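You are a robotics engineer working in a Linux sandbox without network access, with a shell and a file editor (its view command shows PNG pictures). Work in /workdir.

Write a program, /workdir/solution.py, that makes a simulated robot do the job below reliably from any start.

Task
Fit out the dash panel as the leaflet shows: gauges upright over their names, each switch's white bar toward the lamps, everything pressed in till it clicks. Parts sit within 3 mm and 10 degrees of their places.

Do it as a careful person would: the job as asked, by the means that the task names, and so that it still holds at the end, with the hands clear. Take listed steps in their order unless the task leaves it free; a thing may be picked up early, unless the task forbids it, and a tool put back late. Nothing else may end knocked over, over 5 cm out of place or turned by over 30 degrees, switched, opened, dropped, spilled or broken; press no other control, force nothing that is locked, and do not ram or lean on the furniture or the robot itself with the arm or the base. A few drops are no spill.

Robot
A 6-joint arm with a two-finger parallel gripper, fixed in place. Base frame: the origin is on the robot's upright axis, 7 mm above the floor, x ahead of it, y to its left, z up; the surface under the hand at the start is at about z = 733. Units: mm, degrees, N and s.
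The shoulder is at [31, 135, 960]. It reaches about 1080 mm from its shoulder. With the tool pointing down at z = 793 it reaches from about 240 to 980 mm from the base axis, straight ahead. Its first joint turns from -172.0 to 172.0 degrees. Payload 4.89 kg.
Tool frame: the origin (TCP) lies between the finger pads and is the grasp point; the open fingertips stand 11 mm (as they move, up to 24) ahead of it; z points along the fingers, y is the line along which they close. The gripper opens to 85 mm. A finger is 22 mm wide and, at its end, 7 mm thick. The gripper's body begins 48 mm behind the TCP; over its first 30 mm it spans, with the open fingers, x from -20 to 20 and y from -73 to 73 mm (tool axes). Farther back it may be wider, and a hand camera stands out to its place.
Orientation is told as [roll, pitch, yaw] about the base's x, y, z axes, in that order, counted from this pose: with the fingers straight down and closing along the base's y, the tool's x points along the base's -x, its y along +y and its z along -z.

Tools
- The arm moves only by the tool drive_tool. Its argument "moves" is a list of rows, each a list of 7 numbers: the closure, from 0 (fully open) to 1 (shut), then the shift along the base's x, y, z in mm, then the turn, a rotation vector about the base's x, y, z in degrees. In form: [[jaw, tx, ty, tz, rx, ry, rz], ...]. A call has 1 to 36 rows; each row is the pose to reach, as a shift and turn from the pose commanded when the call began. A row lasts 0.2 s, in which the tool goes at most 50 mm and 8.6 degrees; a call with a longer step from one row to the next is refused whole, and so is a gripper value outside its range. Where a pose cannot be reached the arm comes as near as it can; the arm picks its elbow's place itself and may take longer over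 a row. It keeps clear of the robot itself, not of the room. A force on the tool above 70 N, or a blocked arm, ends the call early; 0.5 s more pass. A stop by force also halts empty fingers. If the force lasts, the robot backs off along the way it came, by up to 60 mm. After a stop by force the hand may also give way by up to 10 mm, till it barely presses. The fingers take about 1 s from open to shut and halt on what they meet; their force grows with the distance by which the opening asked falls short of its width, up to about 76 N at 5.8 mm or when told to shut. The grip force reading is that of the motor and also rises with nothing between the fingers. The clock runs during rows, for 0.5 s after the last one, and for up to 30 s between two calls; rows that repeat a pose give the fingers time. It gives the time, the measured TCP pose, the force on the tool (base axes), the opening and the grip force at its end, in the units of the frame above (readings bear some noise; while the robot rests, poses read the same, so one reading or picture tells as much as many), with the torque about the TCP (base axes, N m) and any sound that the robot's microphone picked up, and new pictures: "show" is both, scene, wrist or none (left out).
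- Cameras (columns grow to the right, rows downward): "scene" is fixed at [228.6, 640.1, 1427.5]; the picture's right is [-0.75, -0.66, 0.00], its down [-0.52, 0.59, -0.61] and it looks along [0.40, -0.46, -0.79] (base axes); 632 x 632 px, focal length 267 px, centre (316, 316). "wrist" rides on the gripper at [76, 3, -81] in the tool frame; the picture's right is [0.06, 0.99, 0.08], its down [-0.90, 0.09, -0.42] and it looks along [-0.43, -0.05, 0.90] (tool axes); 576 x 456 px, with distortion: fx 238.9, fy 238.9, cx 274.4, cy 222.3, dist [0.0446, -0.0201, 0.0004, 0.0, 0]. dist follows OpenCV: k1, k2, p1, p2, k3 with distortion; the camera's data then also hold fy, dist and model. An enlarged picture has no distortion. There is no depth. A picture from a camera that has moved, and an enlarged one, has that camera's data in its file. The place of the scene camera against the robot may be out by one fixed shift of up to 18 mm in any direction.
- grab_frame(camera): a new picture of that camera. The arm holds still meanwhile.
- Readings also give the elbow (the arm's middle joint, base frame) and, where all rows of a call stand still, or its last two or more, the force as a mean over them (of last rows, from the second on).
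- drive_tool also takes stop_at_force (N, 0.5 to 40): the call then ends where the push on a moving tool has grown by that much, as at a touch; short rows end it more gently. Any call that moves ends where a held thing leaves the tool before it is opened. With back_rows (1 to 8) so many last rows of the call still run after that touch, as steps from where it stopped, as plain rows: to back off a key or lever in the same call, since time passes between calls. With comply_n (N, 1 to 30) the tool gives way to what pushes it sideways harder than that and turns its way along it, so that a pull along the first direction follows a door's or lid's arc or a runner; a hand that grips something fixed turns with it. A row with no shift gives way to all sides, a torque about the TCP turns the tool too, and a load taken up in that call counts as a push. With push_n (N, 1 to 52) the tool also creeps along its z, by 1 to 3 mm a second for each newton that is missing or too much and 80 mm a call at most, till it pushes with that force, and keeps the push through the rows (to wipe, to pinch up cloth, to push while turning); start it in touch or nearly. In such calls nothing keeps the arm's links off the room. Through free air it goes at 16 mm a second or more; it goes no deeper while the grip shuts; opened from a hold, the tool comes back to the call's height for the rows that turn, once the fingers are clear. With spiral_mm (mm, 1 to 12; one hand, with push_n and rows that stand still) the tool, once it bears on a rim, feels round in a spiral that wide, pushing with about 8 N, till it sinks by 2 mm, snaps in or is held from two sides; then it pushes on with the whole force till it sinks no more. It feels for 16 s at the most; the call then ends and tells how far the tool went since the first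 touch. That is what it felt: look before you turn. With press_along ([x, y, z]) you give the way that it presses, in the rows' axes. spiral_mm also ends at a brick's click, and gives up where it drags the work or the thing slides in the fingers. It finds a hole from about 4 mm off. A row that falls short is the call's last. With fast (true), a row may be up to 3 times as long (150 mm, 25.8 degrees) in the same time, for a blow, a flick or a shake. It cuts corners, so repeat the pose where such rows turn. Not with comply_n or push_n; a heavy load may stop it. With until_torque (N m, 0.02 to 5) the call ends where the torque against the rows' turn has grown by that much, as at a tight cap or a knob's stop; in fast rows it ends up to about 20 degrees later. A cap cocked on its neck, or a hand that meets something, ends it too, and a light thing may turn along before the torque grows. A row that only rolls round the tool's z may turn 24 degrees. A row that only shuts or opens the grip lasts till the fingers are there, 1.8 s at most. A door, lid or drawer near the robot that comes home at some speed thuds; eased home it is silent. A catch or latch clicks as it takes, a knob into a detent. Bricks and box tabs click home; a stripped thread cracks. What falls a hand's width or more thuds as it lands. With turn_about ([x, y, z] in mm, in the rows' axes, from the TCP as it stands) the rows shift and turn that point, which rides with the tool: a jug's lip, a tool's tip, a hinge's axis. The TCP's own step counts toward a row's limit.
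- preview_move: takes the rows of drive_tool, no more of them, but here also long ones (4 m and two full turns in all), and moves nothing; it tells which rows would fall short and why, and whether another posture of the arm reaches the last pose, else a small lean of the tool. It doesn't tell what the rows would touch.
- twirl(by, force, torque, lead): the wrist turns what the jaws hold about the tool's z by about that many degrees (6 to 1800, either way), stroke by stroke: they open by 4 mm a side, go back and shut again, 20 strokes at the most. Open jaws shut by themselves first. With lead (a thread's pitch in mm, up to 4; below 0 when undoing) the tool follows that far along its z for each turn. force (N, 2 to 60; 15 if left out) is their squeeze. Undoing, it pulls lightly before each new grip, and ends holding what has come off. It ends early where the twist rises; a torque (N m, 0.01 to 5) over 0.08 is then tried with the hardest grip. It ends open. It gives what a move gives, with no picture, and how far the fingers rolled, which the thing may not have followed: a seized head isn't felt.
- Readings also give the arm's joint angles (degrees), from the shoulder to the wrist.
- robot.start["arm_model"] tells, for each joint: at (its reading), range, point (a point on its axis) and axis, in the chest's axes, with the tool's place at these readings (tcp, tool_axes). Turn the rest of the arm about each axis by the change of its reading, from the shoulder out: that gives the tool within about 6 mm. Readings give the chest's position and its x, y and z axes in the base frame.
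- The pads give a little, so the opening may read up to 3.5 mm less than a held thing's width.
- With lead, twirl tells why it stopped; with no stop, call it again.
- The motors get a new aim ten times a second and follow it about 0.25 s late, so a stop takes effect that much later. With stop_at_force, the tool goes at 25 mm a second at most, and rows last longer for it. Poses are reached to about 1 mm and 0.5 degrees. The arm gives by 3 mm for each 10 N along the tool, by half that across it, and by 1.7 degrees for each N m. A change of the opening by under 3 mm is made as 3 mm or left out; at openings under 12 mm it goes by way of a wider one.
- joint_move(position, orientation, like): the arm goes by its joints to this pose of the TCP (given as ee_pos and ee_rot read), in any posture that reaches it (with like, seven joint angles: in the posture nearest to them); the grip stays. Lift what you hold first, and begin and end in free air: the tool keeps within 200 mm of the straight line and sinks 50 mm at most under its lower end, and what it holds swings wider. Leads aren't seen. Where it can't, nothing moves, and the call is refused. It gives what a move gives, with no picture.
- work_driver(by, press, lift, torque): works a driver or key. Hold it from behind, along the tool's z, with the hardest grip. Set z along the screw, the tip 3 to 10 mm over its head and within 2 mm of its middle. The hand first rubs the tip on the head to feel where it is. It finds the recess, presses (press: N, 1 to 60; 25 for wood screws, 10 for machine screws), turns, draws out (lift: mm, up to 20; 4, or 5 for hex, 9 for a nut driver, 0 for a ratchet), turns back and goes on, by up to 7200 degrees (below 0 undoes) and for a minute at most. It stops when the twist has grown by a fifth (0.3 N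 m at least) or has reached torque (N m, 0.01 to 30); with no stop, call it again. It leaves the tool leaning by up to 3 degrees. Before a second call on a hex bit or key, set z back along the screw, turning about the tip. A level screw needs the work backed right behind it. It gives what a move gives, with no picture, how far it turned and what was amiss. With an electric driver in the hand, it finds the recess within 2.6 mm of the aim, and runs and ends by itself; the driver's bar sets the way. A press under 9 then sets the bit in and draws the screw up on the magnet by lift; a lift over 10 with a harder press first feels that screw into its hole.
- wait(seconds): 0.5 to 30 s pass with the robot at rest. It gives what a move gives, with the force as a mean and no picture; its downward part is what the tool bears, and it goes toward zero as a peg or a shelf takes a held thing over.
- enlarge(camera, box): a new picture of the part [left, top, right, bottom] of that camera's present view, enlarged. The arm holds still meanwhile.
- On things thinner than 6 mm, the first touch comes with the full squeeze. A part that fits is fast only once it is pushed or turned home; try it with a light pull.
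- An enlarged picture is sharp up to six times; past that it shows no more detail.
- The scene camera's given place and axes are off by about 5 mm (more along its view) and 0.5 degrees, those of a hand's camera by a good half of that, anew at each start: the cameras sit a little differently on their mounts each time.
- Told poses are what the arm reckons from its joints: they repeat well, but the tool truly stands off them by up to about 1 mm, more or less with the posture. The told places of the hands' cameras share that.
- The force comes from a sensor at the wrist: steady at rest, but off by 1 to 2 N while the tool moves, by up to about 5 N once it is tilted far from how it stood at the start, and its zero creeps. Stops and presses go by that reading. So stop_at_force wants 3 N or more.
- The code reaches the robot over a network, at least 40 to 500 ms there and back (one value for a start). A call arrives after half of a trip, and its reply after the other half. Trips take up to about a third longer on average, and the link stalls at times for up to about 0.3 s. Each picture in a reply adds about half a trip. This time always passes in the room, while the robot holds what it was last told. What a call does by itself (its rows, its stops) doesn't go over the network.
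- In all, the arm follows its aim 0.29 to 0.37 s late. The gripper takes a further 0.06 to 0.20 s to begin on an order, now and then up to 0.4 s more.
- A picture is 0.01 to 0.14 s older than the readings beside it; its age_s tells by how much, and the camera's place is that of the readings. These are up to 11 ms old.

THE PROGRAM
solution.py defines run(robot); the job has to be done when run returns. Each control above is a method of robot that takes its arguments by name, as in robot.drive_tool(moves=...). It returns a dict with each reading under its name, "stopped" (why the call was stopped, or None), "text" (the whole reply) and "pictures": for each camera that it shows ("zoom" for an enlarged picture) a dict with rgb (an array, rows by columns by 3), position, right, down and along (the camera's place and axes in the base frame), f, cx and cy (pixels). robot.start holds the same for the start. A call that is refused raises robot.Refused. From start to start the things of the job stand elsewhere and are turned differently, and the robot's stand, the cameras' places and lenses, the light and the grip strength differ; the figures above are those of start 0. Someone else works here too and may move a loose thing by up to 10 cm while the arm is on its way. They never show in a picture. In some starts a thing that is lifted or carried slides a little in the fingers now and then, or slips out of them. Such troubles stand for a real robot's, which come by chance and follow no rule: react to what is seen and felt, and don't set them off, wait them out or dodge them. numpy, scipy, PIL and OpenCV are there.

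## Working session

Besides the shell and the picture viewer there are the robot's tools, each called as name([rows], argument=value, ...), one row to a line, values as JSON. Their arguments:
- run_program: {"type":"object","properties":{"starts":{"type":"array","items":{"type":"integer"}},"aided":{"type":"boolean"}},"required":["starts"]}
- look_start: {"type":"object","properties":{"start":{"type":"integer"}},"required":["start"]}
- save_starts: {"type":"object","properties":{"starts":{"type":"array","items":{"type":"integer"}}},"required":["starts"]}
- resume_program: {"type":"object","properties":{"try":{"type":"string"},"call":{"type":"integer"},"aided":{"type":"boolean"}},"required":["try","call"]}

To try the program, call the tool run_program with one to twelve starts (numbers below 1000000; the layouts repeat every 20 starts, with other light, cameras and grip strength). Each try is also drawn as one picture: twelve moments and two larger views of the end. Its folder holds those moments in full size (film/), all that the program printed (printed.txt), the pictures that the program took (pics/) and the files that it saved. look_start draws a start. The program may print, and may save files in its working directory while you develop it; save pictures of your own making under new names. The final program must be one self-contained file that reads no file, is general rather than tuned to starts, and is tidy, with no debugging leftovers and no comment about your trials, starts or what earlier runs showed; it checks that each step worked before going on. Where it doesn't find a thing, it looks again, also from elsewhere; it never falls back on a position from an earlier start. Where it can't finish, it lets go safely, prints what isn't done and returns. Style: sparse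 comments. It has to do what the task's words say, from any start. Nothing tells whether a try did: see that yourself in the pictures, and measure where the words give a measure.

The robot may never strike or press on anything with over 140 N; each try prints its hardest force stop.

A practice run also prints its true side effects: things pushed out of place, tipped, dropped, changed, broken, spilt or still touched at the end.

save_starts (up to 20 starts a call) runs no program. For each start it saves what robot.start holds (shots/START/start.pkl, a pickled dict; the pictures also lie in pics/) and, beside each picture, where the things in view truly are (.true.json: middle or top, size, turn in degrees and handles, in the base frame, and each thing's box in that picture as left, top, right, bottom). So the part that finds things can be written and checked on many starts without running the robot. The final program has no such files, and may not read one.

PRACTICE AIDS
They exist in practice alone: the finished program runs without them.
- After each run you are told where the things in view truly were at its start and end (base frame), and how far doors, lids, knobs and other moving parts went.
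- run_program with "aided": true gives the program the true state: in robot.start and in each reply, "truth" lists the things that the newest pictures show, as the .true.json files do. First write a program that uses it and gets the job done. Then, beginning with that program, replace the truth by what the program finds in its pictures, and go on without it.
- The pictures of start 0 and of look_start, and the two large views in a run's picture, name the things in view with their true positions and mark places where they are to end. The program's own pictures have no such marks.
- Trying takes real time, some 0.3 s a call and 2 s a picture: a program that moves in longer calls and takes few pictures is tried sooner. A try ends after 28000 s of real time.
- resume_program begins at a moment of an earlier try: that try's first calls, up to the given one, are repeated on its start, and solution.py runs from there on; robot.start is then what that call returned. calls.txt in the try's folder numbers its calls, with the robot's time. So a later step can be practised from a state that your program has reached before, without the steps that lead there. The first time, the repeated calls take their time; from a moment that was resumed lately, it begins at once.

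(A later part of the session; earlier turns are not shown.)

```bash
cd /workdir && cat mk.sh && ./mk.sh && wc -l src/*.py && cat src/a_geom.py src/b_panel.py src/c_parts.py
```

```text
#!/bin/bash
# mk.sh [final | extra files]
cd /workdir
if [ "$1" = final ]; then cat src/[a-z]_*.py > solution.py; else cat src/[a-z]_*.py rec.py hook.py "$@" > solution.py; fi
python -m pyflakes solution.py 2>/dev/null; python -c "import runpy;runpy.run_path('solution.py')"; wc -l solution.py
1700 solution.py
  222 src/a_geom.py
   89 src/b_panel.py
  197 src/c_parts.py
  178 src/d_see.py
   66 src/e_leaflet.py
  224 src/l_room.py
   95 src/m_arm.py
  273 src/n_bench.py
  274 src/o_job.py
 1618 total
"""Fits out the dash panel: gauges and lamps first, then switches and knobs."""
import itertools
from dataclasses import dataclass, replace
from functools import cache, cached_property

import cv2
import numpy as np
from scipy import ndimage
from scipy.optimize import least_squares, linear_sum_assignment
from scipy.spatial import ConvexHull
from scipy.spatial.transform import Rotation

UP = np.array([0.0, 0.0, 1.0])


# ---------------------------------------------------------------- geometry

def rot_z(deg):
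    c, s = np.cos(np.radians(deg)), np.sin(np.radians(deg))
    return np.array([[c, -s, 0], [s, c, 0], [0, 0, 1]])


def rot_y(deg):
    c, s = np.cos(np.radians(deg)), np.sin(np.radians(deg))
    return np.array([[c, 0, s], [0, 1, 0], [-s, 0, c]])


def wrap(deg):
    return (deg + 180.0) % 360.0 - 180.0


def heading(v):
    return float(np.degrees(np.arctan2(v[1], v[0])))


def direction(deg):
    return rot_z(deg)[:, 0]


def unit(v):
    return v / np.maximum(np.linalg.norm(v, axis=-1, keepdims=True), 1e-9)


def ramp(x, zero, one):
    return np.clip((x - zero) / (one - zero), 0, 1)


def at_height(p, z):
    return np.array([p[0], p[1], z], float)


def flat_dist(a, b):
    return float(np.hypot(a[0] - b[0], a[1] - b[1]))


def tip_reach(gap):
    """How far the fingertips stand ahead of the TCP: they swing on links as they close."""
    return float(np.sqrt(57.5 ** 2 - (gap / 2 - 5.6) ** 2)) - 33.2


def circle(x, y, radius, count):
    """Points on a circle and their outward normals."""
    a = np.linspace(0, 2 * np.pi, count, endpoint=False)
    normals = np.stack([np.cos(a), np.sin(a), 0 * a], 1)
    return normals * radius + [x, y, 0], normals


def rectangle(x, y, width, depth, step, corner):
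    """Points on the straight parts of a rectangle and their outward normals."""
    points, normals = [], []
    for n in np.array([[1, 0, 0], [-1, 0, 0], [0, 1, 0], [0, -1, 0]], float):
        out, half = (width / 2, depth / 2) if n[0] else (depth / 2, width / 2)
        half -= corner
        for t in np.linspace(-half, half, int(2 * half / step) + 1):
            points.append(n * out + np.cross(UP, n) * t + [x, y, 0])
            normals.append(n)
    return np.array(points), np.array(normals)


@dataclass
class Frame:
    """A level frame with a scale: the place of the panel or of a part."""
    origin: np.ndarray
    yaw: float
    scale: float = 1.0

    def to_base(self, local):
        return np.asarray(local, float) * self.scale @ rot_z(self.yaw).T + self.origin

    def to_local(self, points):
        return (np.asarray(points, float) - self.origin) @ rot_z(self.yaw) / self.scale

    def grid(self, width, depth, step):
        u = np.arange(-(width // (2 * step)), width // (2 * step) + 1) * step
        v = np.arange(-(depth // (2 * step)), depth // (2 * step) + 1) * step
        uu, vv = np.meshgrid(u, v)
        return self.to_base(np.dstack([uu, vv, 0 * uu]))


def blur(image, sigma):
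    return cv2.GaussianBlur(image, (0, 0), sigma)


def blueness(rgb):
    return rgb[..., 2] / (rgb[..., :2].mean(-1) + 1)


class View:
    """A picture of the hand's camera. mount corrects the camera's place on the hand."""

    def __init__(self, picture, mount=np.zeros(6)):
        self.picture = picture
        self.rgb = np.asarray(picture["rgb"])
        self.focal = np.array([picture["f"], picture.get("fy", picture["f"])], float)
        self.centre = np.array([picture["cx"], picture["cy"]], float) - 0.5
        self.dist = np.array(picture.get("dist", np.zeros(5)), float)
        u, _, vt = np.linalg.svd(np.array([picture[k] for k in ("right", "down", "along")], float).T)
        self.position = np.array(picture["position"], float) + picture["hand"][1] @ mount[:3]
        self.axes = u @ vt @ Rotation.from_rotvec(mount[3:], degrees=True).as_matrix()

    @cached_property
    def image(self):
        return blur(self.rgb.astype(np.float32), 0.5)

    @cached_property
    def paleness(self):
        return float(np.percentile(self.rgb[::4, ::4].min(-1), 65))

    @cached_property
    def wood_blueness(self):
        return float(np.percentile(blueness(self.image[::4, ::4]), 30))

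    def project(self, points):
        p = (np.asarray(points, float) - self.position) @ self.axes
        depth = np.maximum(p[..., 2], 1e-3)
        x, y = p[..., 0] / depth, p[..., 1] / depth
        k1, k2, p1, p2, k3 = self.dist
        r2 = x * x + y * y
        gain = 1 + r2 * (k1 + r2 * (k2 + r2 * k3))
        xy = np.stack([x * gain + 2 * p1 * x * y + p2 * (r2 + 2 * x * x),
                       y * gain + 2 * p2 * x * y + p1 * (r2 + 2 * y * y)], -1)
        return np.where(np.asarray(r2 < 2.2)[..., None], xy * self.focal + self.centre, -1e3)

    def rays(self, pixels):
        """Directions of pixels in the camera's own axes."""
        xy = ((np.asarray(pixels, float) - self.centre) / self.focal).reshape(-1, 1, 2)
        xy = cv2.undistortPoints(xy, np.eye(3), self.dist).reshape(-1, 2)
        return np.column_stack([xy, np.ones(len(xy))])

    def meet_level(self, rays, z):
        d = rays @ self.axes.T
        return self.position + d * ((z - self.position[2]) / d[:, 2])[:, None]

    def cast(self, points, z):
        """Where the lines of sight through the points meet a level."""
        ray = points - self.position
        return self.position + ray * (z - self.position[2]) / ray[..., 2:]

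    def sees(self, points):
        """Whether points lie inside the picture and not behind the gripper."""
        px = self.project(points)
        seen = ((px > 1) & (px < np.array(self.rgb.shape[1::-1]) - 2)).all(-1)
        tcp, axes, gap = self.picture["hand"]
        eye = (self.position - tcp) @ axes
        ray = (np.asarray(points, float) - tcp) @ axes - eye
        tip = tip_reach(gap) + 3
        for x, inner, outer, end in ((12, 2, 16, tip), (-12, 2, 16, tip), (20, 14, 35, -27)):
            share = (x - eye[0]) / np.minimum(ray[..., 0], -1e-6)
            y, z = np.abs(eye[1] + share * ray[..., 1]), eye[2] + share * ray[..., 2]
            finger = (y > gap / 2 - inner) & (y < gap / 2 + outer) & (z < end)
            seen &= ~((finger | (z < -35)) & (share < 1))
        return seen

    def sample(self, points):
        """Colours at a two-dimensional array of points."""
        px = self.project(points).astype(np.float32)
        return cv2.remap(self.image, px[..., 0], px[..., 1], cv2.INTER_LINEAR,
                         borderMode=cv2.BORDER_REPLICATE)

    def pixel_size(self, point):
        return float((point - self.position) @ self.axes[:, 2] / self.focal[0])

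    def profiles(self, points, normals, tangents, offsets):
        """Colours along each normal, averaged a little sideways."""
        lines = points[:, None] + normals[:, None] * offsets[:, None]
        side = tangents[:, None] * 0.7
        return np.mean([self.sample(lines + k * side) for k in (-1, 0, 1)], 0)


def strongest(strength, offsets):
    """Offset and height of the inner peak of each row; the height is 0 where there is none."""
    inner = strength[:, 1:-1]
    peaks = np.where((inner >= strength[:, :-2]) & (inner > strength[:, 2:]), inner, 0)
    rows, k = np.arange(len(strength)), peaks.argmax(1) + 1
    a, b, c = (strength[rows, k + i] for i in (-1, 0, 1))
    fine = np.clip(0.5 * (a - c) / np.minimum(a - 2 * b + c, -1e-9), -0.5, 0.5)
    return offsets[k] + fine * (offsets[1] - offsets[0]), peaks.max(1)


def edge_field(image):
    """Edge directions of a colour image as doubled angles, of length near 1 on clear edges."""
    level = blur(np.log(image + 15), 0.7)
    gx, gy = cv2.Sobel(level, -1, 1, 0) / 8, cv2.Sobel(level, -1, 0, 1) / 8
    xx, yy, xy = (gx * gx).sum(2), (gy * gy).sum(2), (gx * gy).sum(2)
    return np.dstack([xx - yy, 2 * xy]) / (xx + yy + 0.04 ** 2)[..., None]


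def slide_mean(image, cells, weights=1.0):
    """For each cell of the image, the weighted mean over a pattern of cells round it."""
    half = int(np.abs(cells[:, :2]).max()) + 2
    kernel = np.zeros((2 * half + 1, 2 * half + 1), np.float32)
    cols, rows = (np.round(cells[:, :2]).astype(int) + half).T
    np.add.at(kernel, (rows, cols), weights / len(cells))
    return cv2.filter2D(image, -1, kernel, borderType=cv2.BORDER_CONSTANT)


def edge_match(field, cells, normals):
    """How well an outline, given in cells, fits the edges at each cell."""
    nx, ny = normals[:, 0], normals[:, 1]
    return slide_mean(field[..., 0], cells, nx * nx - ny * ny) + slide_mean(field[..., 1], cells, 2 * nx * ny)


# ---------------------------------------------------------------- the panel

# Nominal sizes in mm. Panel frame: x to the reader's right, y toward the gauges, z = 0 on its face.
PANEL_SIZE = (340.0, 200.0)
PANEL_HEIGHT = 66.0
GAUGE_SEATS = [(78.0 * i, 50.0) for i in (-1.5, -0.5, 0.5, 1.5)]
LAMP_SEATS = [(56.0 * i, -19.0) for i in (-1.5, -0.5, 0.5, 1.5)]
SWITCH_SEATS = [(46.0 * i, -67.0) for i in (-2, -1, 0, 1, 2)]
KNOB_SEATS = [(-142.0, -60.0), (142.0, -60.0)]
SEATS = GAUGE_SEATS + LAMP_SEATS + SWITCH_SEATS + KNOB_SEATS
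GAUGE_HOLE, LAMP_HOLE, SWITCH_HOLE = 52.4, 16.0, (19.4, 28.4)
SPINDLE_HEIGHT = 16.0
ROUGH_FACE_Z = 803.0


def panel_edges():
    """Points on the edges of the panel's face, with normals that point away from the wood."""
    holes = [circle(*s, GAUGE_HOLE / 2, 40) for s in GAUGE_SEATS]
    holes += [circle(*s, LAMP_HOLE / 2, 16) for s in LAMP_SEATS]
    holes += [rectangle(*s, *SWITCH_HOLE, 3.0, 2.5) for s in SWITCH_SEATS]
    points, normals = rectangle(0, 0, *PANEL_SIZE, 6.0, 18.0)
    return (np.vstack([p for p, _ in holes] + [points]),
            np.vstack([-n for _, n in holes] + [normals]))


def spot_panel(view):
    """The best rough place of the panel in one picture, and its score."""
    step = 2.5
    ahead = view.meet_level(view.rays([view.centre * [1, 0.8]]), ROUGH_FACE_Z)[0]
    grid = Frame(ahead, 0.0).grid(1100, 1100, step)
    field = blur(edge_field(view.sample(grid)) * view.sees(grid)[..., None], 0.7)
    points, normals = panel_edges()

    def match(yaw, scale):
        turn = rot_z(yaw).T
        score = edge_match(field, points @ turn * scale / step, normals @ turn)
        cell = np.unravel_index(score.argmax(), score.shape)
        return float(score[cell]), Frame(grid[cell], yaw, scale)

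    facing = heading(ahead) - 90
    tries = [match(facing + a, s) for a in range(-75, 76, 3) for s in (0.92, 0.98, 1.04, 1.1)]
    best = [frame for _, frame in sorted(tries, key=lambda t: -t[0])[:3]]
    return max((match(f.yaw + a, f.scale + s) for f in best for a in (-1, 0, 1) for s in (-0.02, 0, 0.02)),
               key=lambda t: t[0])


def find_panel_edges(view, panel, reach):
    """Indices of the edge points found within reach, and the rays on which they are seen."""
    points, normals = panel_edges()
    points, normals = panel.to_base(points), normals @ rot_z(panel.yaw).T
    offsets = np.arange(-reach - 1, reach + 1.01, 0.25)
    colours = view.profiles(points, normals, np.cross(UP, normals), offsets)
    slope = ndimage.gaussian_filter1d(colours, 2.0, axis=1, order=1, mode="nearest") * 4
    shift, height = strongest(np.linalg.norm(slope, axis=2)[:, 3:-3], offsets[3:-3])
    sight = view.position - points
    wall = (sight * normals).sum(1) / sight[:, 2]
    # A wall that shows as a thin strip blurs into the edge above it.
    usable = ((wall < 0) | (wall > 0.12 * (reach + 2))) & (height > 3) & view.sees(points)
    index = np.flatnonzero(usable)
    found = points + normals * shift[:, None]
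    return index, view.rays(view.project(found))[index]


def fit_panel(pictures, panel, mount, reaches, free_mount):
    """Fits the panel, and if asked the camera's mount, to the pictures.

    Also gives the share of the found edge points that agree with the fit.
    """
    points, normals = panel_edges()
    first = np.r_[panel.origin, panel.yaw, panel.scale, mount]
    # With the hand upright, pictures cannot tell the camera's height on it from the panel's.
    slack = np.array([100, 100, 20, 30, 0.3, 4, 4, 0, 0.5, 0.5, 0.5]) * (free_mount | np.isin(range(11), (0, 1, 3, 4)))

    def misfit(change, edges):
        x = first + change * slack
        frame, out = Frame(x[:3], x[3], x[4]), []
        for picture, (index, rays) in zip(pictures, edges):
            local = frame.to_local(View(picture, x[5:]).meet_level(rays, x[2]))
            out.append(((local - points[index]) * normals[index]).sum(1))
        return np.concatenate(out + [0.2 * change])

    x, change = first, np.zeros(11)
    for reach in reaches:
        edges = [find_panel_edges(View(p, x[5:]), Frame(x[:3], x[3], x[4]), reach) for p in pictures]
        fit = least_squares(misfit, change, args=(edges,), loss="cauchy", f_scale=reach / 5, ftol=1e-4)
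        x, change = first + fit.x * slack, fit.x
    return Frame(x[:3], x[3], x[4]), x[5:], float(np.mean(np.abs(fit.fun) < 0.5))


# ---------------------------------------------------------------- the parts

def lathe(*profile):
    """Corners of a round solid, from (radius, height) pairs."""
    return np.vstack([circle(0, 0, r, 28)[0] + UP * z for r, z in profile])


def slab(width, length, low, high, rise=0.0):
    return np.array([(i * width / 2, j * length / 2, z) for i in (-1, 1) for j in (-1, 1)
                     for z in (low, high + rise * (j > 0))])


class Kind:
    """A kind of part at nominal size: convex solids on a foot at the origin, and prints on top.

    Its own y points to the top of a dial or to the bar of a switch. sunk is the depth of the foot
    under the panel's face when fitted, grip is the height of the fingertips over the foot, and
    lies lists the (tilt, spin) in which it may end up when it falls. fallen is what it looks like then.
    """

    def __init__(self, name, colour, sunk, grip, lies, solids, prints=()):
        self.name, self.colour, self.sunk, self.grip, self.lies = name, colour, sunk, grip, lies
        self.corners = np.vstack([corners for corners, _ in solids])
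        self.width, self.length, self.height = np.ptp(self.corners, axis=0)
        self.round, self.fallen = all(paint == colour for _, _, paint in prints), self
        self.planes, edges, spots = [], [], []
        spread = np.random.default_rng(0)
        for corners, paint in solids:
            hull = ConvexHull(corners)
            self.planes.append(np.unique(hull.equations.round(5), axis=0))
            for face, (triangle, normal) in enumerate(zip(corners[hull.simplices], hull.equations[:, :3])):
                area = np.linalg.norm(np.cross(*(triangle[1:] - triangle[0]))) / 2
                count = int(area / (self.width / 7) ** 2 + spread.random()) if paint else 0
                spots += [(p, normal, paint) for p in spread.dirichlet([1, 1, 1], count) @ triangle]
                for k, other in enumerate(hull.neighbors[face]):
                    if other > face and normal @ hull.equations[other, :3] < 0.9999:
                        edges += self.edge(*np.delete(triangle, k, 0), normal, hull.equations[other, :3])
        for border, inside, paint in prints:
            for a, b in zip(border, np.roll(border, 1, 0)):
                edges += self.edge(a, b, UP, UP)
            spots += [(p, UP, paint) for p in inside]
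        self.edges = np.array(edges).transpose(1, 0, 2)
        self.spots, self.spot_normals, self.paints = (np.array(column) for column in zip(*spots))

    def __str__(self):
        return f"{self.colour} {self.name}"

    @staticmethod
    def edge(a, b, normal, other):
        length = np.linalg.norm(b - a)
        count = max(1, round(length / 2.2))
        return [(a + (b - a) * (i + 0.5) / count, (b - a) / length, normal, other) for i in range(count)]

    def hidden(self, points, eye):
        hidden = np.zeros(len(points), bool)
        for planes in self.planes:
            outside = points @ planes[:, :3].T + planes[:, 3] + 0.05
            rate = (eye - points) @ planes[:, :3].T + 1e-9
            enter = np.where(rate < 0, -outside / rate, 0).max(1, initial=0)
            hidden |= enter < np.where(rate > 0, -outside / rate, 1).min(1)
        return hidden

    def outline(self, eye):
        """Points and tangents of the edges that show from the eye."""
        points, tangents, first, second = self.edges
        sight = unit(eye - points)
        a, b, bend = (first * sight).sum(1), (second * sight).sum(1), (first * second).sum(1)
        index = np.flatnonzero((a * b < 0) | ((a > 0.1) & (b > 0.1) & ((bend < 0.75) | (bend > 0.9999))))
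        index = index[~self.hidden(points[index], eye)]
        curved = ((bend > 0.75) & (bend < 0.9999))[index, None]
        return points[index], np.where(curved, unit(np.cross((first + second)[index], sight[index])), tangents[index])

    def surface(self, eye):
        """Points and paints of the surface that shows from the eye."""
        index = np.flatnonzero((unit(eye - self.spots) * self.spot_normals).sum(1) > 0.3)
        index = index[~self.hidden(self.spots[index], eye)]
        return self.spots[index], self.paints[index]


def gauge_kind(colour, can):
    def arc(y, radius, first, last, count):
        return np.array([direction(a) * radius + [0, y, can + 10.5] for a in np.linspace(first, last, count)])

    body = lathe((23.4, 0), (25.2, 1.8), (25.2, can))
    bezel = lathe((29, can), (29, can + 8), (27.2, can + 10.5))
    dial = arc(0, 25.1, 0, 350, 36), np.vstack([arc(0, r, 170, 370, 12) for r in (20.5, 23)]), "white"
    band = (np.vstack([arc(-5, 13.5, 41, 139, 10), arc(-5, 24.7, 139, 41, 16)]),
            np.vstack([arc(-5, r, 47, 125, 10) for r in (16, 18.5)]), colour)
    blank = dial[0], np.vstack([arc(0, r, 0, 340, r) for r in (6, 14, 22)]), "steel"
    lies = [(tilt, 0) for tilt in (30, 57, 84, 115, 145, 180)]
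    kind = Kind("gauge", colour, can, can + 1.2, lies, [(body, None), (bezel, None)], [dial, band])
    kind.fallen = Kind("gauge", "steel", can, can + 1.2, lies, [(body, "steel"), (bezel, None)], [blank])
    return kind


def lamp_kind(colour):
    dome = lathe((9.9, 24), (9.9, 31.5), (8.6, 34.2), (5, 36), (1, 36.6))
    return Kind("lamp", colour, 20, 21.5, [(tilt, 0) for tilt in (28, 55, 81, 112, 145, 180)],
                [(lathe((7.5, 0), (7.5, 20)), colour), (lathe((10.5, 20), (10.5, 24)), None), (dome, colour)])


def switch_kind(colour):
    def on_rocker(xs, ys):
        return np.array([(x, y, 30.7 + 0.2 * y) for x, y in zip(xs, ys)])

    solids = [(slab(18, 27, 0, 19), colour), (slab(24, 33.5, 19, 27), colour), (slab(18, 26, 27, 28.1, 5.2), colour)]
    bar = on_rocker((-7, 7, 7, -7), (5, 5, 11, 11)), on_rocker(range(-5, 6), [7, 9] * 6), "white"
    lies = [(169, 90), *itertools.product((25, 52, 81, 112), (0, 90, 180, -90))]
    return Kind("switch", colour, 19, 20.5, lies, solids, [bar])


GAUGES = [gauge_kind(*sort) for sort in (("yellow", 30), ("red", 34), ("blue", 38), ("green", 42))]
LAMPS = [lamp_kind(colour) for colour in ("orange", "red", "blue", "green")]
SWITCHES = [switch_kind(colour) for colour in ("black", "red")]
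KNOB = Kind("knob", "cream", -3, 6, [(tilt, 0) for tilt in (30, 58, 84, 120, 150, 180)],
            [(lathe((8.4, 0), (8.4, 8)), "cream"), (lathe((12.5, 8), (12.5, 19), (5, 20.6)), "cream")])
KINDS = GAUGES + LAMPS + SWITCHES + [KNOB]
# The block that holds the lamps.
RACK_WIDTH, RACK_HEIGHT, RACK_PITCH, LAMP_BURIED = 60.0, 20.0, 50.0, 12.0


@dataclass(eq=False)
class Part:
    """A part, or the place for one. buried is how much of it stands hidden in a hole."""
    kind: Kind
    foot: np.ndarray
    axes: np.ndarray
    scale: float
    buried: float = 0.0
    score: float = 0.0

    @property
    def yaw(self):
        return heading(self.axes[:, 0])

    @property
    def tilt(self):
        return float(np.degrees(np.arccos(np.clip(self.axes[2, 2], -1, 1))))

    @property
    def middle(self):
        return self.to_base(UP * self.kind.height / 2)

    @property
    def head(self):
        return self.to_base(UP * (self.kind.grip + self.kind.height) / 2)

    @property
    def size(self):
        return max(self.kind.length, self.kind.height) * self.scale

    @property
    def corners(self):
        return self.to_base(self.kind.corners)

    @property
    def looks(self):
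        return self.kind.fallen if self.tilt > 22 else self.kind

    @property
    def bottom(self):
        return float(self.corners[:, 2].min())

    @property
    def top(self):
        return float(self.corners[:, 2].max())

    def to_base(self, local):
        return local * self.scale @ self.axes.T + self.foot

    def to_local(self, points):
        return (points - self.foot) @ self.axes / self.scale

    def moved(self, shift=0.0, turn=np.eye(3), about=None):
        about = self.middle if about is None else about
        return replace(self, foot=about + turn @ (self.foot - about) + shift, axes=turn @ self.axes)

    def resting_on(self, z):
        return self.moved(UP * (z - self.bottom))

    def outline(self, view):
        points, tangents = self.looks.outline(self.to_local(view.position))
        out = points[:, 2] >= self.buried
        return self.to_base(points[out]), tangents[out] @ self.axes.T

    def surface(self, view):
        points, paints = self.looks.surface(self.to_local(view.position))
        out = points[:, 2] >= self.buried
        return self.to_base(points[out]), paints[out]

    def halo(self, view):
        """Points that show just outside the part."""
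        sight = unit(view.position - self.middle)
        ring = unit(np.cross(circle(0, 0, 1, 24)[1], sight))
        return self.middle + ring * (((self.corners - self.middle) @ ring.T).max(0) + 3)[:, None]
```

```bash
cd /workdir && cat src/d_see.py src/e_leaflet.py src/l_room.py
```

```text
# ---------------------------------------------------------------- seeing the parts

# Hue, its spread and the least saturation of each paint.
HUES = {"red": (-2, 19, 0.3), "orange": (32, 15, 0.38), "yellow": (47, 18, 0.36),
        "green": (125, 45, 0.15), "blue": (220, 40, 0.25)}


def find_part_edges(view, part, reach):
    """For each edge point in sight: the point, its normal, the offset of the edge seen, and its contrast."""
    points, tangents = part.outline(view)
    seen = view.sees(points)
    points, tangents = points[seen], tangents[seen]
    if not seen.any():
        return points, tangents, np.zeros(0), np.zeros(0)
    normals = unit(np.cross(tangents, view.position - points))
    step = max(view.pixel_size(part.middle) / 2, 0.12)
    offsets = np.arange(-int(reach / step) - 5, int(reach / step) + 6) * step
    level = np.sqrt(with_sheen(view, view.profiles(points, normals, tangents, offsets), part.looks))
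    slope = ndimage.gaussian_filter1d(level, 1.6, axis=1, order=1, mode="nearest")
    contrast = 7 * np.linalg.norm(slope, axis=2) / (1 + (offsets / reach) ** 2)
    return points, normals, *strongest(contrast[:, 3:-3], offsets[3:-3])


def fit_part(views, part, reaches, slack, axes=np.eye(3)):
    """Moves the part onto the edges seen. slack limits its shifts (mm) and turns (degrees) along axes."""
    slack = np.r_[slack[:3], np.radians(slack[3:])]
    total = np.zeros(6)
    for reach in reaches:
        found = [find_part_edges(view, part, reach) for view in views]
        points, normals, offset, contrast = (np.concatenate(column) for column in zip(*found))
        effect = np.hstack([normals @ axes, np.cross(points - part.middle, normals) @ axes]) * slack
        change = np.zeros(6)
        for spread in reach * np.array([1, 0.5, 0.25, 0.25]):
            weight = np.minimum(contrast / 2, 1) / (1 + ((offset - effect @ change) / spread) ** 2)
            weighted = effect.T * weight
            change = np.linalg.solve(weighted @ effect + np.eye(6), weighted @ offset - total)
        total += change
        step = change * slack
        part = part.moved(axes @ step[:3], Rotation.from_rotvec(axes @ step[3:]).as_matrix())
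    return part


def paint_map(view, rgb, paint):
    """How much each colour from the view is that paint, from 0 to 1."""
    hue, saturation, value = cv2.split(cv2.cvtColor(rgb, cv2.COLOR_RGB2HSV))
    if paint in HUES:
        middle, spread, least = HUES[paint]
        return ramp(np.abs(wrap(hue - middle)), spread + 4, spread - 4) * ramp(saturation, least, least + 0.12)
    if paint in ("white", "cream"):
        return ramp(rgb.min(-1) / view.paleness, 1.0, 1.3) * ramp(saturation, 0.38, 0.24)
    grey = ramp(blueness(rgb) / view.wood_blueness, 1.08, 1.2) * ramp(saturation, 0.4, 0.3)
    return grey if paint == "steel" else grey * ramp(value / max(view.paleness, 100), 1.35, 1.0)


def with_sheen(view, rgb, looks):
    """Bare steel may be as bright as the wood round it, so it gets a channel of its own."""
    return np.dstack([rgb, 15 + 40 * paint_map(view, rgb, "steel")]) if looks.colour == "steel" else rgb


def paint_score(shares, spilt):
    """Joins the shares of the part's paints that show in their places, less what spills round it."""
    return np.maximum((np.prod(np.abs(shares), 0) ** (1 / len(shares)) if shares else 0.5) - spilt * 0.7, 0.1)


def edge_support(view, part):
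    """The share of the part's outline on which a close-up shows an edge."""
    _, _, offset, contrast = find_part_edges(view, part, 1.5)
    if len(contrast) <= 0.4 * len(part.outline(view)[0]):
        return 0.0
    return float((ramp(contrast, 0.25, 0.7) * ramp(np.abs(offset), 1.1, 0.5)).mean())


def paint_support(view, part):
    def share(where, paint):
        return paint_map(view, view.sample(where[None]), paint).mean()

    points, paints = part.surface(view)
    shares = [share(points[paints == paint], paint) for paint in set(paints)]
    return float(paint_score(shares, share(part.halo(view), part.looks.colour)))


def judge(views, part):
    """How well close-ups bear the part out, from 0 to 1. Glare may wash out the paints in some of them."""
    return np.mean([edge_support(view, part) for view in views]) * max(paint_support(view, part) for view in views)


class Patch:
    """A piece of a picture, redrawn on a level plane."""

    def __init__(self, view, centre, size):
        self.view, self.centre, self.step = view, centre, size / 30
        self.grid = Frame(centre, 0.0).grid(2.6 * size, 2.6 * size, self.step)
        rgb = view.sample(self.grid)
        seen = view.sees(self.grid)[..., None]
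        self.near = np.linalg.norm(self.grid - centre, axis=2) < 0.6 * size
        self.paint = cache(lambda paint: paint_map(view, rgb, paint))
        self.edges = cache(lambda looks: blur(edge_field(with_sheen(view, rgb, looks)) * seen, 0.6))

    def cells(self, points):
        return (self.view.cast(points, self.centre[2]) - self.centre)[:, :2] / self.step

    def match(self, part):
        """The part, shifted to where it fits best."""
        points, tangents = part.outline(self.view)
        cells = self.cells(points)
        edges = edge_match(self.edges(part.looks), cells, unit(self.cells(points + tangents) - cells)[:, ::-1] * [1, -1])
        points, paints = part.surface(self.view)
        shares = [slide_mean(self.paint(p), self.cells(points[paints == p])) for p in set(paints)]
        spilt = slide_mean(self.paint(part.looks.colour), self.cells(part.halo(self.view)))
        score = edges * paint_score(shares, spilt) * self.near
        cell = np.unravel_index(score.argmax(), score.shape)
        return replace(part, foot=part.foot + self.grid[cell] - self.centre, score=float(score[cell]))


def match_poses(view, kind, scale, point, level, fallen):
    """Each way in which a part seen at about this point may stand, or lie, on the level."""
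    standing = Part(kind, point, np.eye(3), scale, LAMP_BURIED * (kind.name == "lamp" and not fallen))
    centre = view.cast(point, level + 0.6 * standing.size)
    patch, poses = Patch(view, centre, standing.size), []
    for tilt, spin in [(0, 0)] + kind.lies * fallen:
        alike = tilt == 180 or (kind.round and not tilt)
        for yaw in range(0, 1 if alike else 360, 15):
            part = replace(standing, axes=rot_z(yaw) @ rot_y(tilt) @ rot_z(spin))
            poses.append(patch.match(part.moved(centre - part.middle).resting_on(level)))
    return poses


def crossing(views, points):
    """Where the lines of sight through these points come nearest to each other."""
    sights = [unit(point - view.position) for view, point in zip(views, points)]
    across = [np.eye(3) - np.outer(s, s) for s in sights]
    return np.linalg.solve(sum(across), sum(a @ view.position for a, view in zip(across, views)))


def identify(views, guess, levels):
    """The pose of a part in close-ups from two sides. levels are the (height, buried) where it may stand."""
    level = guess.middle[2] - 0.6 * guess.size
    matches = zip(*[match_poses(view, guess.kind, guess.scale, guess.middle, level, True) for view in views])
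    matches = sorted(matches, key=lambda pair: -sum(p.score for p in pair))
    sight = np.mean([view.position for view in views], 0) - guess.middle
    fits = []
    for rank, pair in enumerate([next(pair for pair in matches if not pair[0].tilt)] + matches[:120]):
        if rank > 8 and not 0.22 < max(p.score for p in fits) < 0.66:
            break
        tips, spins = 10 * (rank > 0), 10 * (not pair[0].looks.round)
        free = pair[0].moved(crossing(views, [p.head for p in pair]) - pair[0].head)
        free = fit_part(views, free, (3, 2, 1.2), [9, 9, 9, tips, tips, spins], free.axes)
        height, buried = min(levels, key=lambda level: abs(level[0] - free.bottom))
        rested = free.moved(sight * (height - free.bottom) / sight[2])
        rested.buried = buried * (free.tilt < UPRIGHT)
        rested = fit_part(views, rested, (2, 1.2, 0.8), [9, 9, 0, 0, 0, max(tips, spins)])
        for part, trust in ((rested, 1), (free, 0.8)):
            fits.append(replace(part, score=trust * judge(views, part)))
    upright, best = (max(some, key=lambda p: p.score) for some in (fits[:2], fits))
    return upright if best.tilt < UPRIGHT or upright.score > 0.88 * best.score else best


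def follow_slide(view, part, yaw):
    """The held part as a close-up shows it; it can only have slid along the pads, which face across yaw."""
    axes, rolls = rot_z(yaw), 10 * (part.kind.name == "gauge")
    still = fit_part([view], part, (1.2, 0.8), [0.4, 0.4, 0.4, 0, 0, rolls], axes)
    support = edge_support(view, still)
    slid = [fit_part([view], part.moved(axes @ [x, 0, z], axes @ rot_y(tip) @ axes.T, part.head),
                     (3, 2, 1.2, 0.8), [2, 0.4, 2, 0, 6, rolls], axes)
            for x, z, tip in ((0, 0, 0), (4, 0, 0), (-4, 0, 0), (0, -5, 0), (0, 0, 12), (0, 0, -12))]
    best = max(slid, key=lambda p: edge_support(view, p))
    return best if support < min(0.66, edge_support(view, best) - 0.1) else replace(part, axes=still.axes)


def paint_peaks(view, grid, allowed, paint):
    """The places on the grid where a paint stands out most."""
    amount = paint_map(view, view.sample(grid), paint)
    step = np.linalg.norm(grid[0, 1] - grid[0, 0])
    lump = blur(amount, 6 / step) - blur(amount, 20 / step)
    peaks = (lump == ndimage.maximum_filter(lump, int(24 / step))) & (lump > 0.08) & allowed
    return grid[peaks][np.argsort(-lump[peaks])]


# ---------------------------------------------------------------- the leaflet

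PLAN_DISCS = np.float32(GAUGE_SEATS + KNOB_SEATS)
# The plan's scale and its place from the middle of the sheet's foot, in widths of the sheet.
PLAN_SCALE, PLAN_MIDDLE = 0.001097, (0.24, 0.163)
SHEET_SLOPE = np.radians(61)


def on_sheet(plan_points):
    across, up = np.moveaxis(np.asarray(plan_points) * PLAN_SCALE + PLAN_MIDDLE, -1, 0)
    return np.stack([across, up * np.cos(SHEET_SLOPE), up * np.sin(SHEET_SLOPE)], -1)


def disc_patterns(view):
    """The pixels of each set of pale discs that lie like the four dials and the two knobs."""
    value = view.image.max(2)
    pattern = PLAN_DISCS @ [1, -1j]
    pattern = (pattern - pattern[0]) / (pattern[3] - pattern[0])
    for level in range(80, 200, 12):
        blobs, _ = cv2.findContours((value > level).astype(np.uint8), cv2.RETR_LIST, cv2.CHAIN_APPROX_NONE)
        moments = [cv2.moments(cv2.convexHull(blob)) for blob in blobs if cv2.contourArea(blob, True) < -10]
        centres = np.array([(m["m10"] + 1j * m["m01"]) / m["m00"] for m in moments])
        radii = np.sqrt([m["m00"] / np.pi for m in moments])
        for a, b in itertools.permutations(np.flatnonzero(radii > 4), 2):
            span = centres[b] - centres[a]
            if 6.5 * max(radii[[a, b]]) < abs(span) < 14 * min(radii[[a, b]]):
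                misses = np.abs(centres[a] + span * pattern[:, None] - centres)
                if misses.min(1).max() < 0.17 * abs(span):
                    found = centres[misses.argmin(1)]
                    yield np.column_stack([found.real, found.imag])


def find_sheet(view, panel, table):
    """The frame of the leaflet: at the middle of its foot, and scaled by its width."""
    def sheet(x):
        return Frame(at_height(x, table), x[2], x[3])

    def misfit(x, pixels):
        return (view.project(sheet(x).to_base(on_sheet(PLAN_DISCS))) - pixels).ravel()

    guess = np.r_[panel.to_base([0, 170, 0])[:2], panel.yaw, 420]
    fits = [least_squares(misfit, guess, args=(pixels,)) for pixels in disc_patterns(view)]
    fits = [fit for fit in fits if np.abs(fit.fun).max() < 1.5 and 300 < fit.x[3] < 560]
    return sheet(min(fits, key=lambda fit: fit.cost).x) if fits else None


def read_plan(view, sheet):
    """The kind of part that the plan shows at each seat, or None if its colours are not clear."""
    def colours(places, up):
        points = np.array(places, float)[:, None] + circle(0, up, 3, 12)[0][:, :2]
        return view.sample(sheet.to_base(on_sheet(points))).mean(1)

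    def tints(places, up):
        paper = np.median(colours([(x, 110) for x in range(-180, 181, 30)], 0), 0)
        return cv2.cvtColor(colours(places, up)[None] / paper, cv2.COLOR_RGB2HSV)[0, :, :2].T

    order = []
    for kinds, (hue, saturation) in ((GAUGES, tints(GAUGE_SEATS, 14)), (LAMPS, tints(LAMP_SEATS, 0))):
        cost = np.abs(wrap(hue[:, None] - [HUES[kind.colour][0] for kind in kinds]))
        rows, columns = linear_sum_assignment(cost ** 2)
        if cost[rows, columns].max() > 40 or saturation.min() < 0.15:
            return None
        order += [kinds[i] for i in columns]
    return order + [SWITCHES[int(saturation > 0.3)] for saturation in tints(SWITCH_SEATS, -4)[1]] + [KNOB] * 2


# ---------------------------------------------------------------- room for the hand

SHOULDER = np.array([60.0, 0.0, 960.0])
ARM_LENGTH, WRIST_ASIDE, WRIST_LINK, HAND_LENGTH = 816.5, 133.5, 100.0, 242.0
CAMERA = np.array([-76.0, 0.0, 81.0])
OPEN_BY, RELEASE_BY = 13.0, 8.0
LEANS = (0, 8, 15, -15, 22, -22, 29, -29, 36, -36, -45, -52, -60)
UPRIGHT = 10.0


@cache
def hand_points(gap):
    """Points on the outside of the fingers, the gripper and its camera, in the hand's axes."""
    def dense(nodes):
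        return np.vstack([np.linspace(a, b, 3, endpoint=False) for a, b in zip(nodes, nodes[1:])] + [nodes[-1]])

    half, tip = gap / 2, tip_reach(gap)
    rings = [(11, half, -tip), (11, half + 7, -tip), (11, half + 14, 17 - tip), (11, half + 17, 32 - tip),
             (14, half + 33, 45 - tip), (20, 73, 48), (20, 36, 48), (38, 40, 80), (20, 73, 90), (45, 45, 150)]
    camera = [(-55, 85), (-80, 72), (-100, 66), (-115, 95)]
    return np.array([(i * x, j * y, z) for x, y, z in dense(rings) for i in (-1, 0, 1) for j in (-1, 1)]
                    + [(x, y, z) for x, z in dense(camera) for y in (-45, -15, 15, 45)])


@dataclass
class Pose:
    """The hand's pose. At yaw 0 its camera looks along x; a positive lean tips the fingers that way."""
    tcp: np.ndarray
    yaw: float
    lean: float = 0.0

    @staticmethod
    def of(tcp, turn):
        return Pose(tcp, heading(turn[:, 1]) - 90, float(np.degrees(np.arctan2(turn[2, 0], turn[2, 2]))))

    @property
    def turn(self):
        return rot_z(self.yaw) @ rot_y(-self.lean)

    def shifted(self, by):
        return replace(self, tcp=self.tcp + by)

    def raised(self, by):
        return self.shifted(UP * by)

    def wrist(self):
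        """The bearing of the arm, and the places of its last two joints."""
        back = self.turn[:, 2]
        last = self.tcp + back * HAND_LENGTH
        bearing = heading(last - SHOULDER) - np.degrees(np.arcsin(min(WRIST_ASIDE / flat_dist(last, SHOULDER), 1)))
        return bearing, last - WRIST_LINK * unit(np.cross(direction(bearing + 90), back)), last

    def spare_reach(self):
        bearing, joint, _ = self.wrist()
        return ARM_LENGTH - np.hypot((joint - SHOULDER) @ direction(bearing), (joint - SHOULDER)[2])

    def twist(self):
        return wrap(self.yaw - self.wrist()[0])

    def reachable(self, lift=110):
        # A hand that leans far to the arm's side folds against the forearm.
        aside = np.sin(np.radians(self.lean)) * np.sin(np.radians(self.twist()))
        spare = min(self.spare_reach(), self.raised(lift).spare_reach())
        return abs(self.twist()) < 165 and abs(aside) < 0.72 and spare > 6

    def hull(self, gap):
        """Points on the outside of the hand and the wrist."""
        bearing, joint, last = self.wrist()
        ball = 60 * np.vstack([np.eye(3), -np.eye(3)])
        return np.vstack([hand_points(gap) @ self.turn.T + self.tcp, last + ball, joint + ball,
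                          joint - WRIST_ASIDE * direction(bearing + 90) + ball])


def path_through(poses, step):
    """Poses along straight lines, turning the way that the wrist allows."""
    nodes = [np.r_[p.tcp, p.wrist()[0] + p.twist(), p.lean] for p in poses]
    path = []
    for a, b in zip(nodes, nodes[1:]):
        count = int(max(np.linalg.norm((b - a)[:3]) / step, np.linalg.norm((b - a)[3:]) / 7.5)) + 1
        path += [Pose(n[:3], *n[3:]) for n in np.linspace(a, b, count + 1)[1:]]
    return path


@dataclass
class Block:
    """An upright obstacle with rounded corners. Its top may rise along its own y."""
    top: np.ndarray
    yaw: float
    width: float
    length: float
    radius: float = 0.0
    slope: float = 0.0
    depth: float = 1000.0

    @staticmethod
    def round(part):
        lying = UPRIGHT < part.tilt < 175
        yaw = heading(part.axes[:, 2]) if lying else part.yaw
        corners = part.corners @ rot_z(yaw)
        low, high = corners.min(0), corners.max(0)
        width, length, height = high - low
        radius = 0 if lying or part.kind.name == "switch" else min(width, length) / 2
        return Block(rot_z(yaw) @ at_height((low + high) / 2, high[2]), yaw, width, length, radius, depth=height)

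    def distances(self, points):
        local = (points - self.top) @ rot_z(self.yaw)
        out = np.abs(local[..., :2]) - [self.width / 2 - self.radius, self.length / 2 - self.radius]
        side = np.linalg.norm(np.maximum(out, 0), axis=-1) + np.minimum(out.max(-1), 0) - self.radius
        above = (local[..., 2] - self.slope * local[..., 1]) / np.hypot(1, self.slope)
        off = np.maximum(above, -above - self.depth)
        return np.where((side > 0) & (off > 0), np.hypot(side, off), np.maximum(side, off))

    def hides(self, point, eye):
        return self.distances(np.linspace(point, eye, 60)).min() < 0


def solid(blocks):
    """The blocks, with no room left under them."""
    return [replace(block, depth=Block.depth) for block in blocks]


def panel_blocks(panel):
    """The plate with what hangs under it, the walls and feet at its ends, and the spindles of the knobs."""
    def block(top, width, length, **more):
        return Block(panel.to_base(top), panel.yaw, width * panel.scale, length * panel.scale, **more)

    return ([block([0, 0, 0], *PANEL_SIZE, depth=18)]
            + [block([side * 167, 0, -10], 20, 202) for side in (-1, 1)]
            + [block([side * 188, 0, 12 - PANEL_HEIGHT], 28, 204) for side in (-1, 1)]
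            + [block([x, y, SPINDLE_HEIGHT], 7, 7, radius=3) for x, y in KNOB_SEATS])


def clearance(points, blocks):
    """The least distance of the points from those blocks that reach up to them."""
    low = points[:, 2].min()
    return min([b.distances(points).min() for b in blocks if b.slope or b.top[2] > low], default=100.0)


def width_across(part, yaw):
    return float(np.ptp(part.corners @ direction(yaw + 90)))


def middle_across(part, yaw):
    return float((part.corners @ direction(yaw + 90)).min() + width_across(part, yaw) / 2)


def grip_options(part):
    """Where the lowest corner of the fingertips may go, at which yaw of the hand, and at what cost."""
    if part.tilt < UPRIGHT:
        step = 90 if part.kind.name == "switch" else 10
        return [(part.to_base(UP * part.kind.grip), part.yaw + turn, 0) for turn in range(0, 360, step)]
    places = (part.head, 15 if part.tilt > 175 else 180, 0), (part.middle, 15, 6), (2 * part.middle - part.head, 180, 9)
    return [(at_height(place, max(place[2] - depth, part.bottom + 1.5)), heading(part.axes[:, 2]) + turn, cost + more)
            for place, step, cost in places for depth, more in ((12, 0), (2, 3)) for turn in range(0, 360, step)]


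def grip_pose(part, low, yaw, lean):
    ahead, across, back = Pose(low, yaw, lean).turn.T
    slide = np.clip(lean / 5, -5, 5)
    tips = low + UP * (11 - abs(slide)) * abs(ahead[2]) + ahead * slide
    tips += across * (middle_across(part, yaw) - tips @ across)
    return Pose(tips + back * tip_reach(width_across(part, yaw)), yaw, lean)


def pitch(held):
    """The lean of the hand at which a held part stands upright."""
    return float(np.degrees(np.arctan2(held.axes[0, 2], held.axes[2, 2])))


def crosswise(held):
    return abs(held.axes[1, 2]) > 0.35


def in_hand(pose, part):
    """The part in the hand's axes, as the fingers square it up."""
    held = replace(part, foot=(part.foot - pose.tcp) @ pose.turn, axes=pose.turn.T @ part.axes, buried=0)
    if not crosswise(held):
        tip = rot_y(pitch(held))
        held = held.moved(turn=tip @ rot_z(heading(tip.T @ held.axes[:, 0])) @ held.axes.T, about=held.head)
    return held.moved([0, -middle_across(held, 0), 0])


def in_room(pose, held):
    return replace(held, foot=pose.tcp + pose.turn @ held.foot, axes=pose.turn @ held.axes)


def seat_pose(held, seat):
    """Lamps and knobs have no right way round, so the hand may face the panel with them."""
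    yaw = seat.yaw + 90 if seat.kind.round else Pose.of(seat.foot, seat.axes @ held.axes.T).yaw
    pose = Pose(seat.foot, yaw, pitch(held))
    return pose.shifted(-pose.turn @ held.foot)


def resting_leans(held, lean):
    """The leans in which a held part can be put down, best first, each with the turns that it will still need."""
    wanted = [] if crosswise(held) else [(wrap(pitch(held) - tilt), int(tilt != 0)) for tilt in (0, 90, -90)]
    low, high = min(LEANS), max(LEANS)
    return [(float(np.clip(a, low, high)), turns) for a, turns in wanted if low - 3 <= a <= high + 3] + [(lean, 2)]


def choose_grip(part, seat, blocks, shunned=()):
    """The best grip for putting the part into the seat or, with no seat, for standing it up; and its merit."""
    best, best_merit = None, -100.0
    for (low, yaw, cost), lean in itertools.product(grip_options(part), LEANS):
        cost += abs(lean) / 8 + 8 * sum(abs(wrap(2 * (yaw - other))) < 50 for other in shunned)
        if 10 - cost < best_merit:
            continue
        grip = grip_pose(part, low, yaw, lean)
        held, width = in_hand(grip, part), width_across(part, yaw)
        stops = [(grip, width + OPEN_BY)]
        if seat:
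            stops.append((seat_pose(held, seat), width + RELEASE_BY))
        else:
            end, turns = resting_leans(held, lean)[0]
            cost += 8 * turns + (end / 30) ** 2
        cost += max(abs(pose.twist()) for pose, _ in stops) / 60
        if 10 - cost > best_merit and width < FULL_GAP - 8 and all(pose.reachable() for pose, _ in stops):
            room = min(clearance(pose.hull(gap), blocks) for pose, gap in stops)
            merit = min(room, 6) + min(room, 15) / 4 + 2 * min(room, 0) - cost
            if room > -3 and merit > best_merit:
                best, best_merit = grip, merit
    return best, best_merit
```

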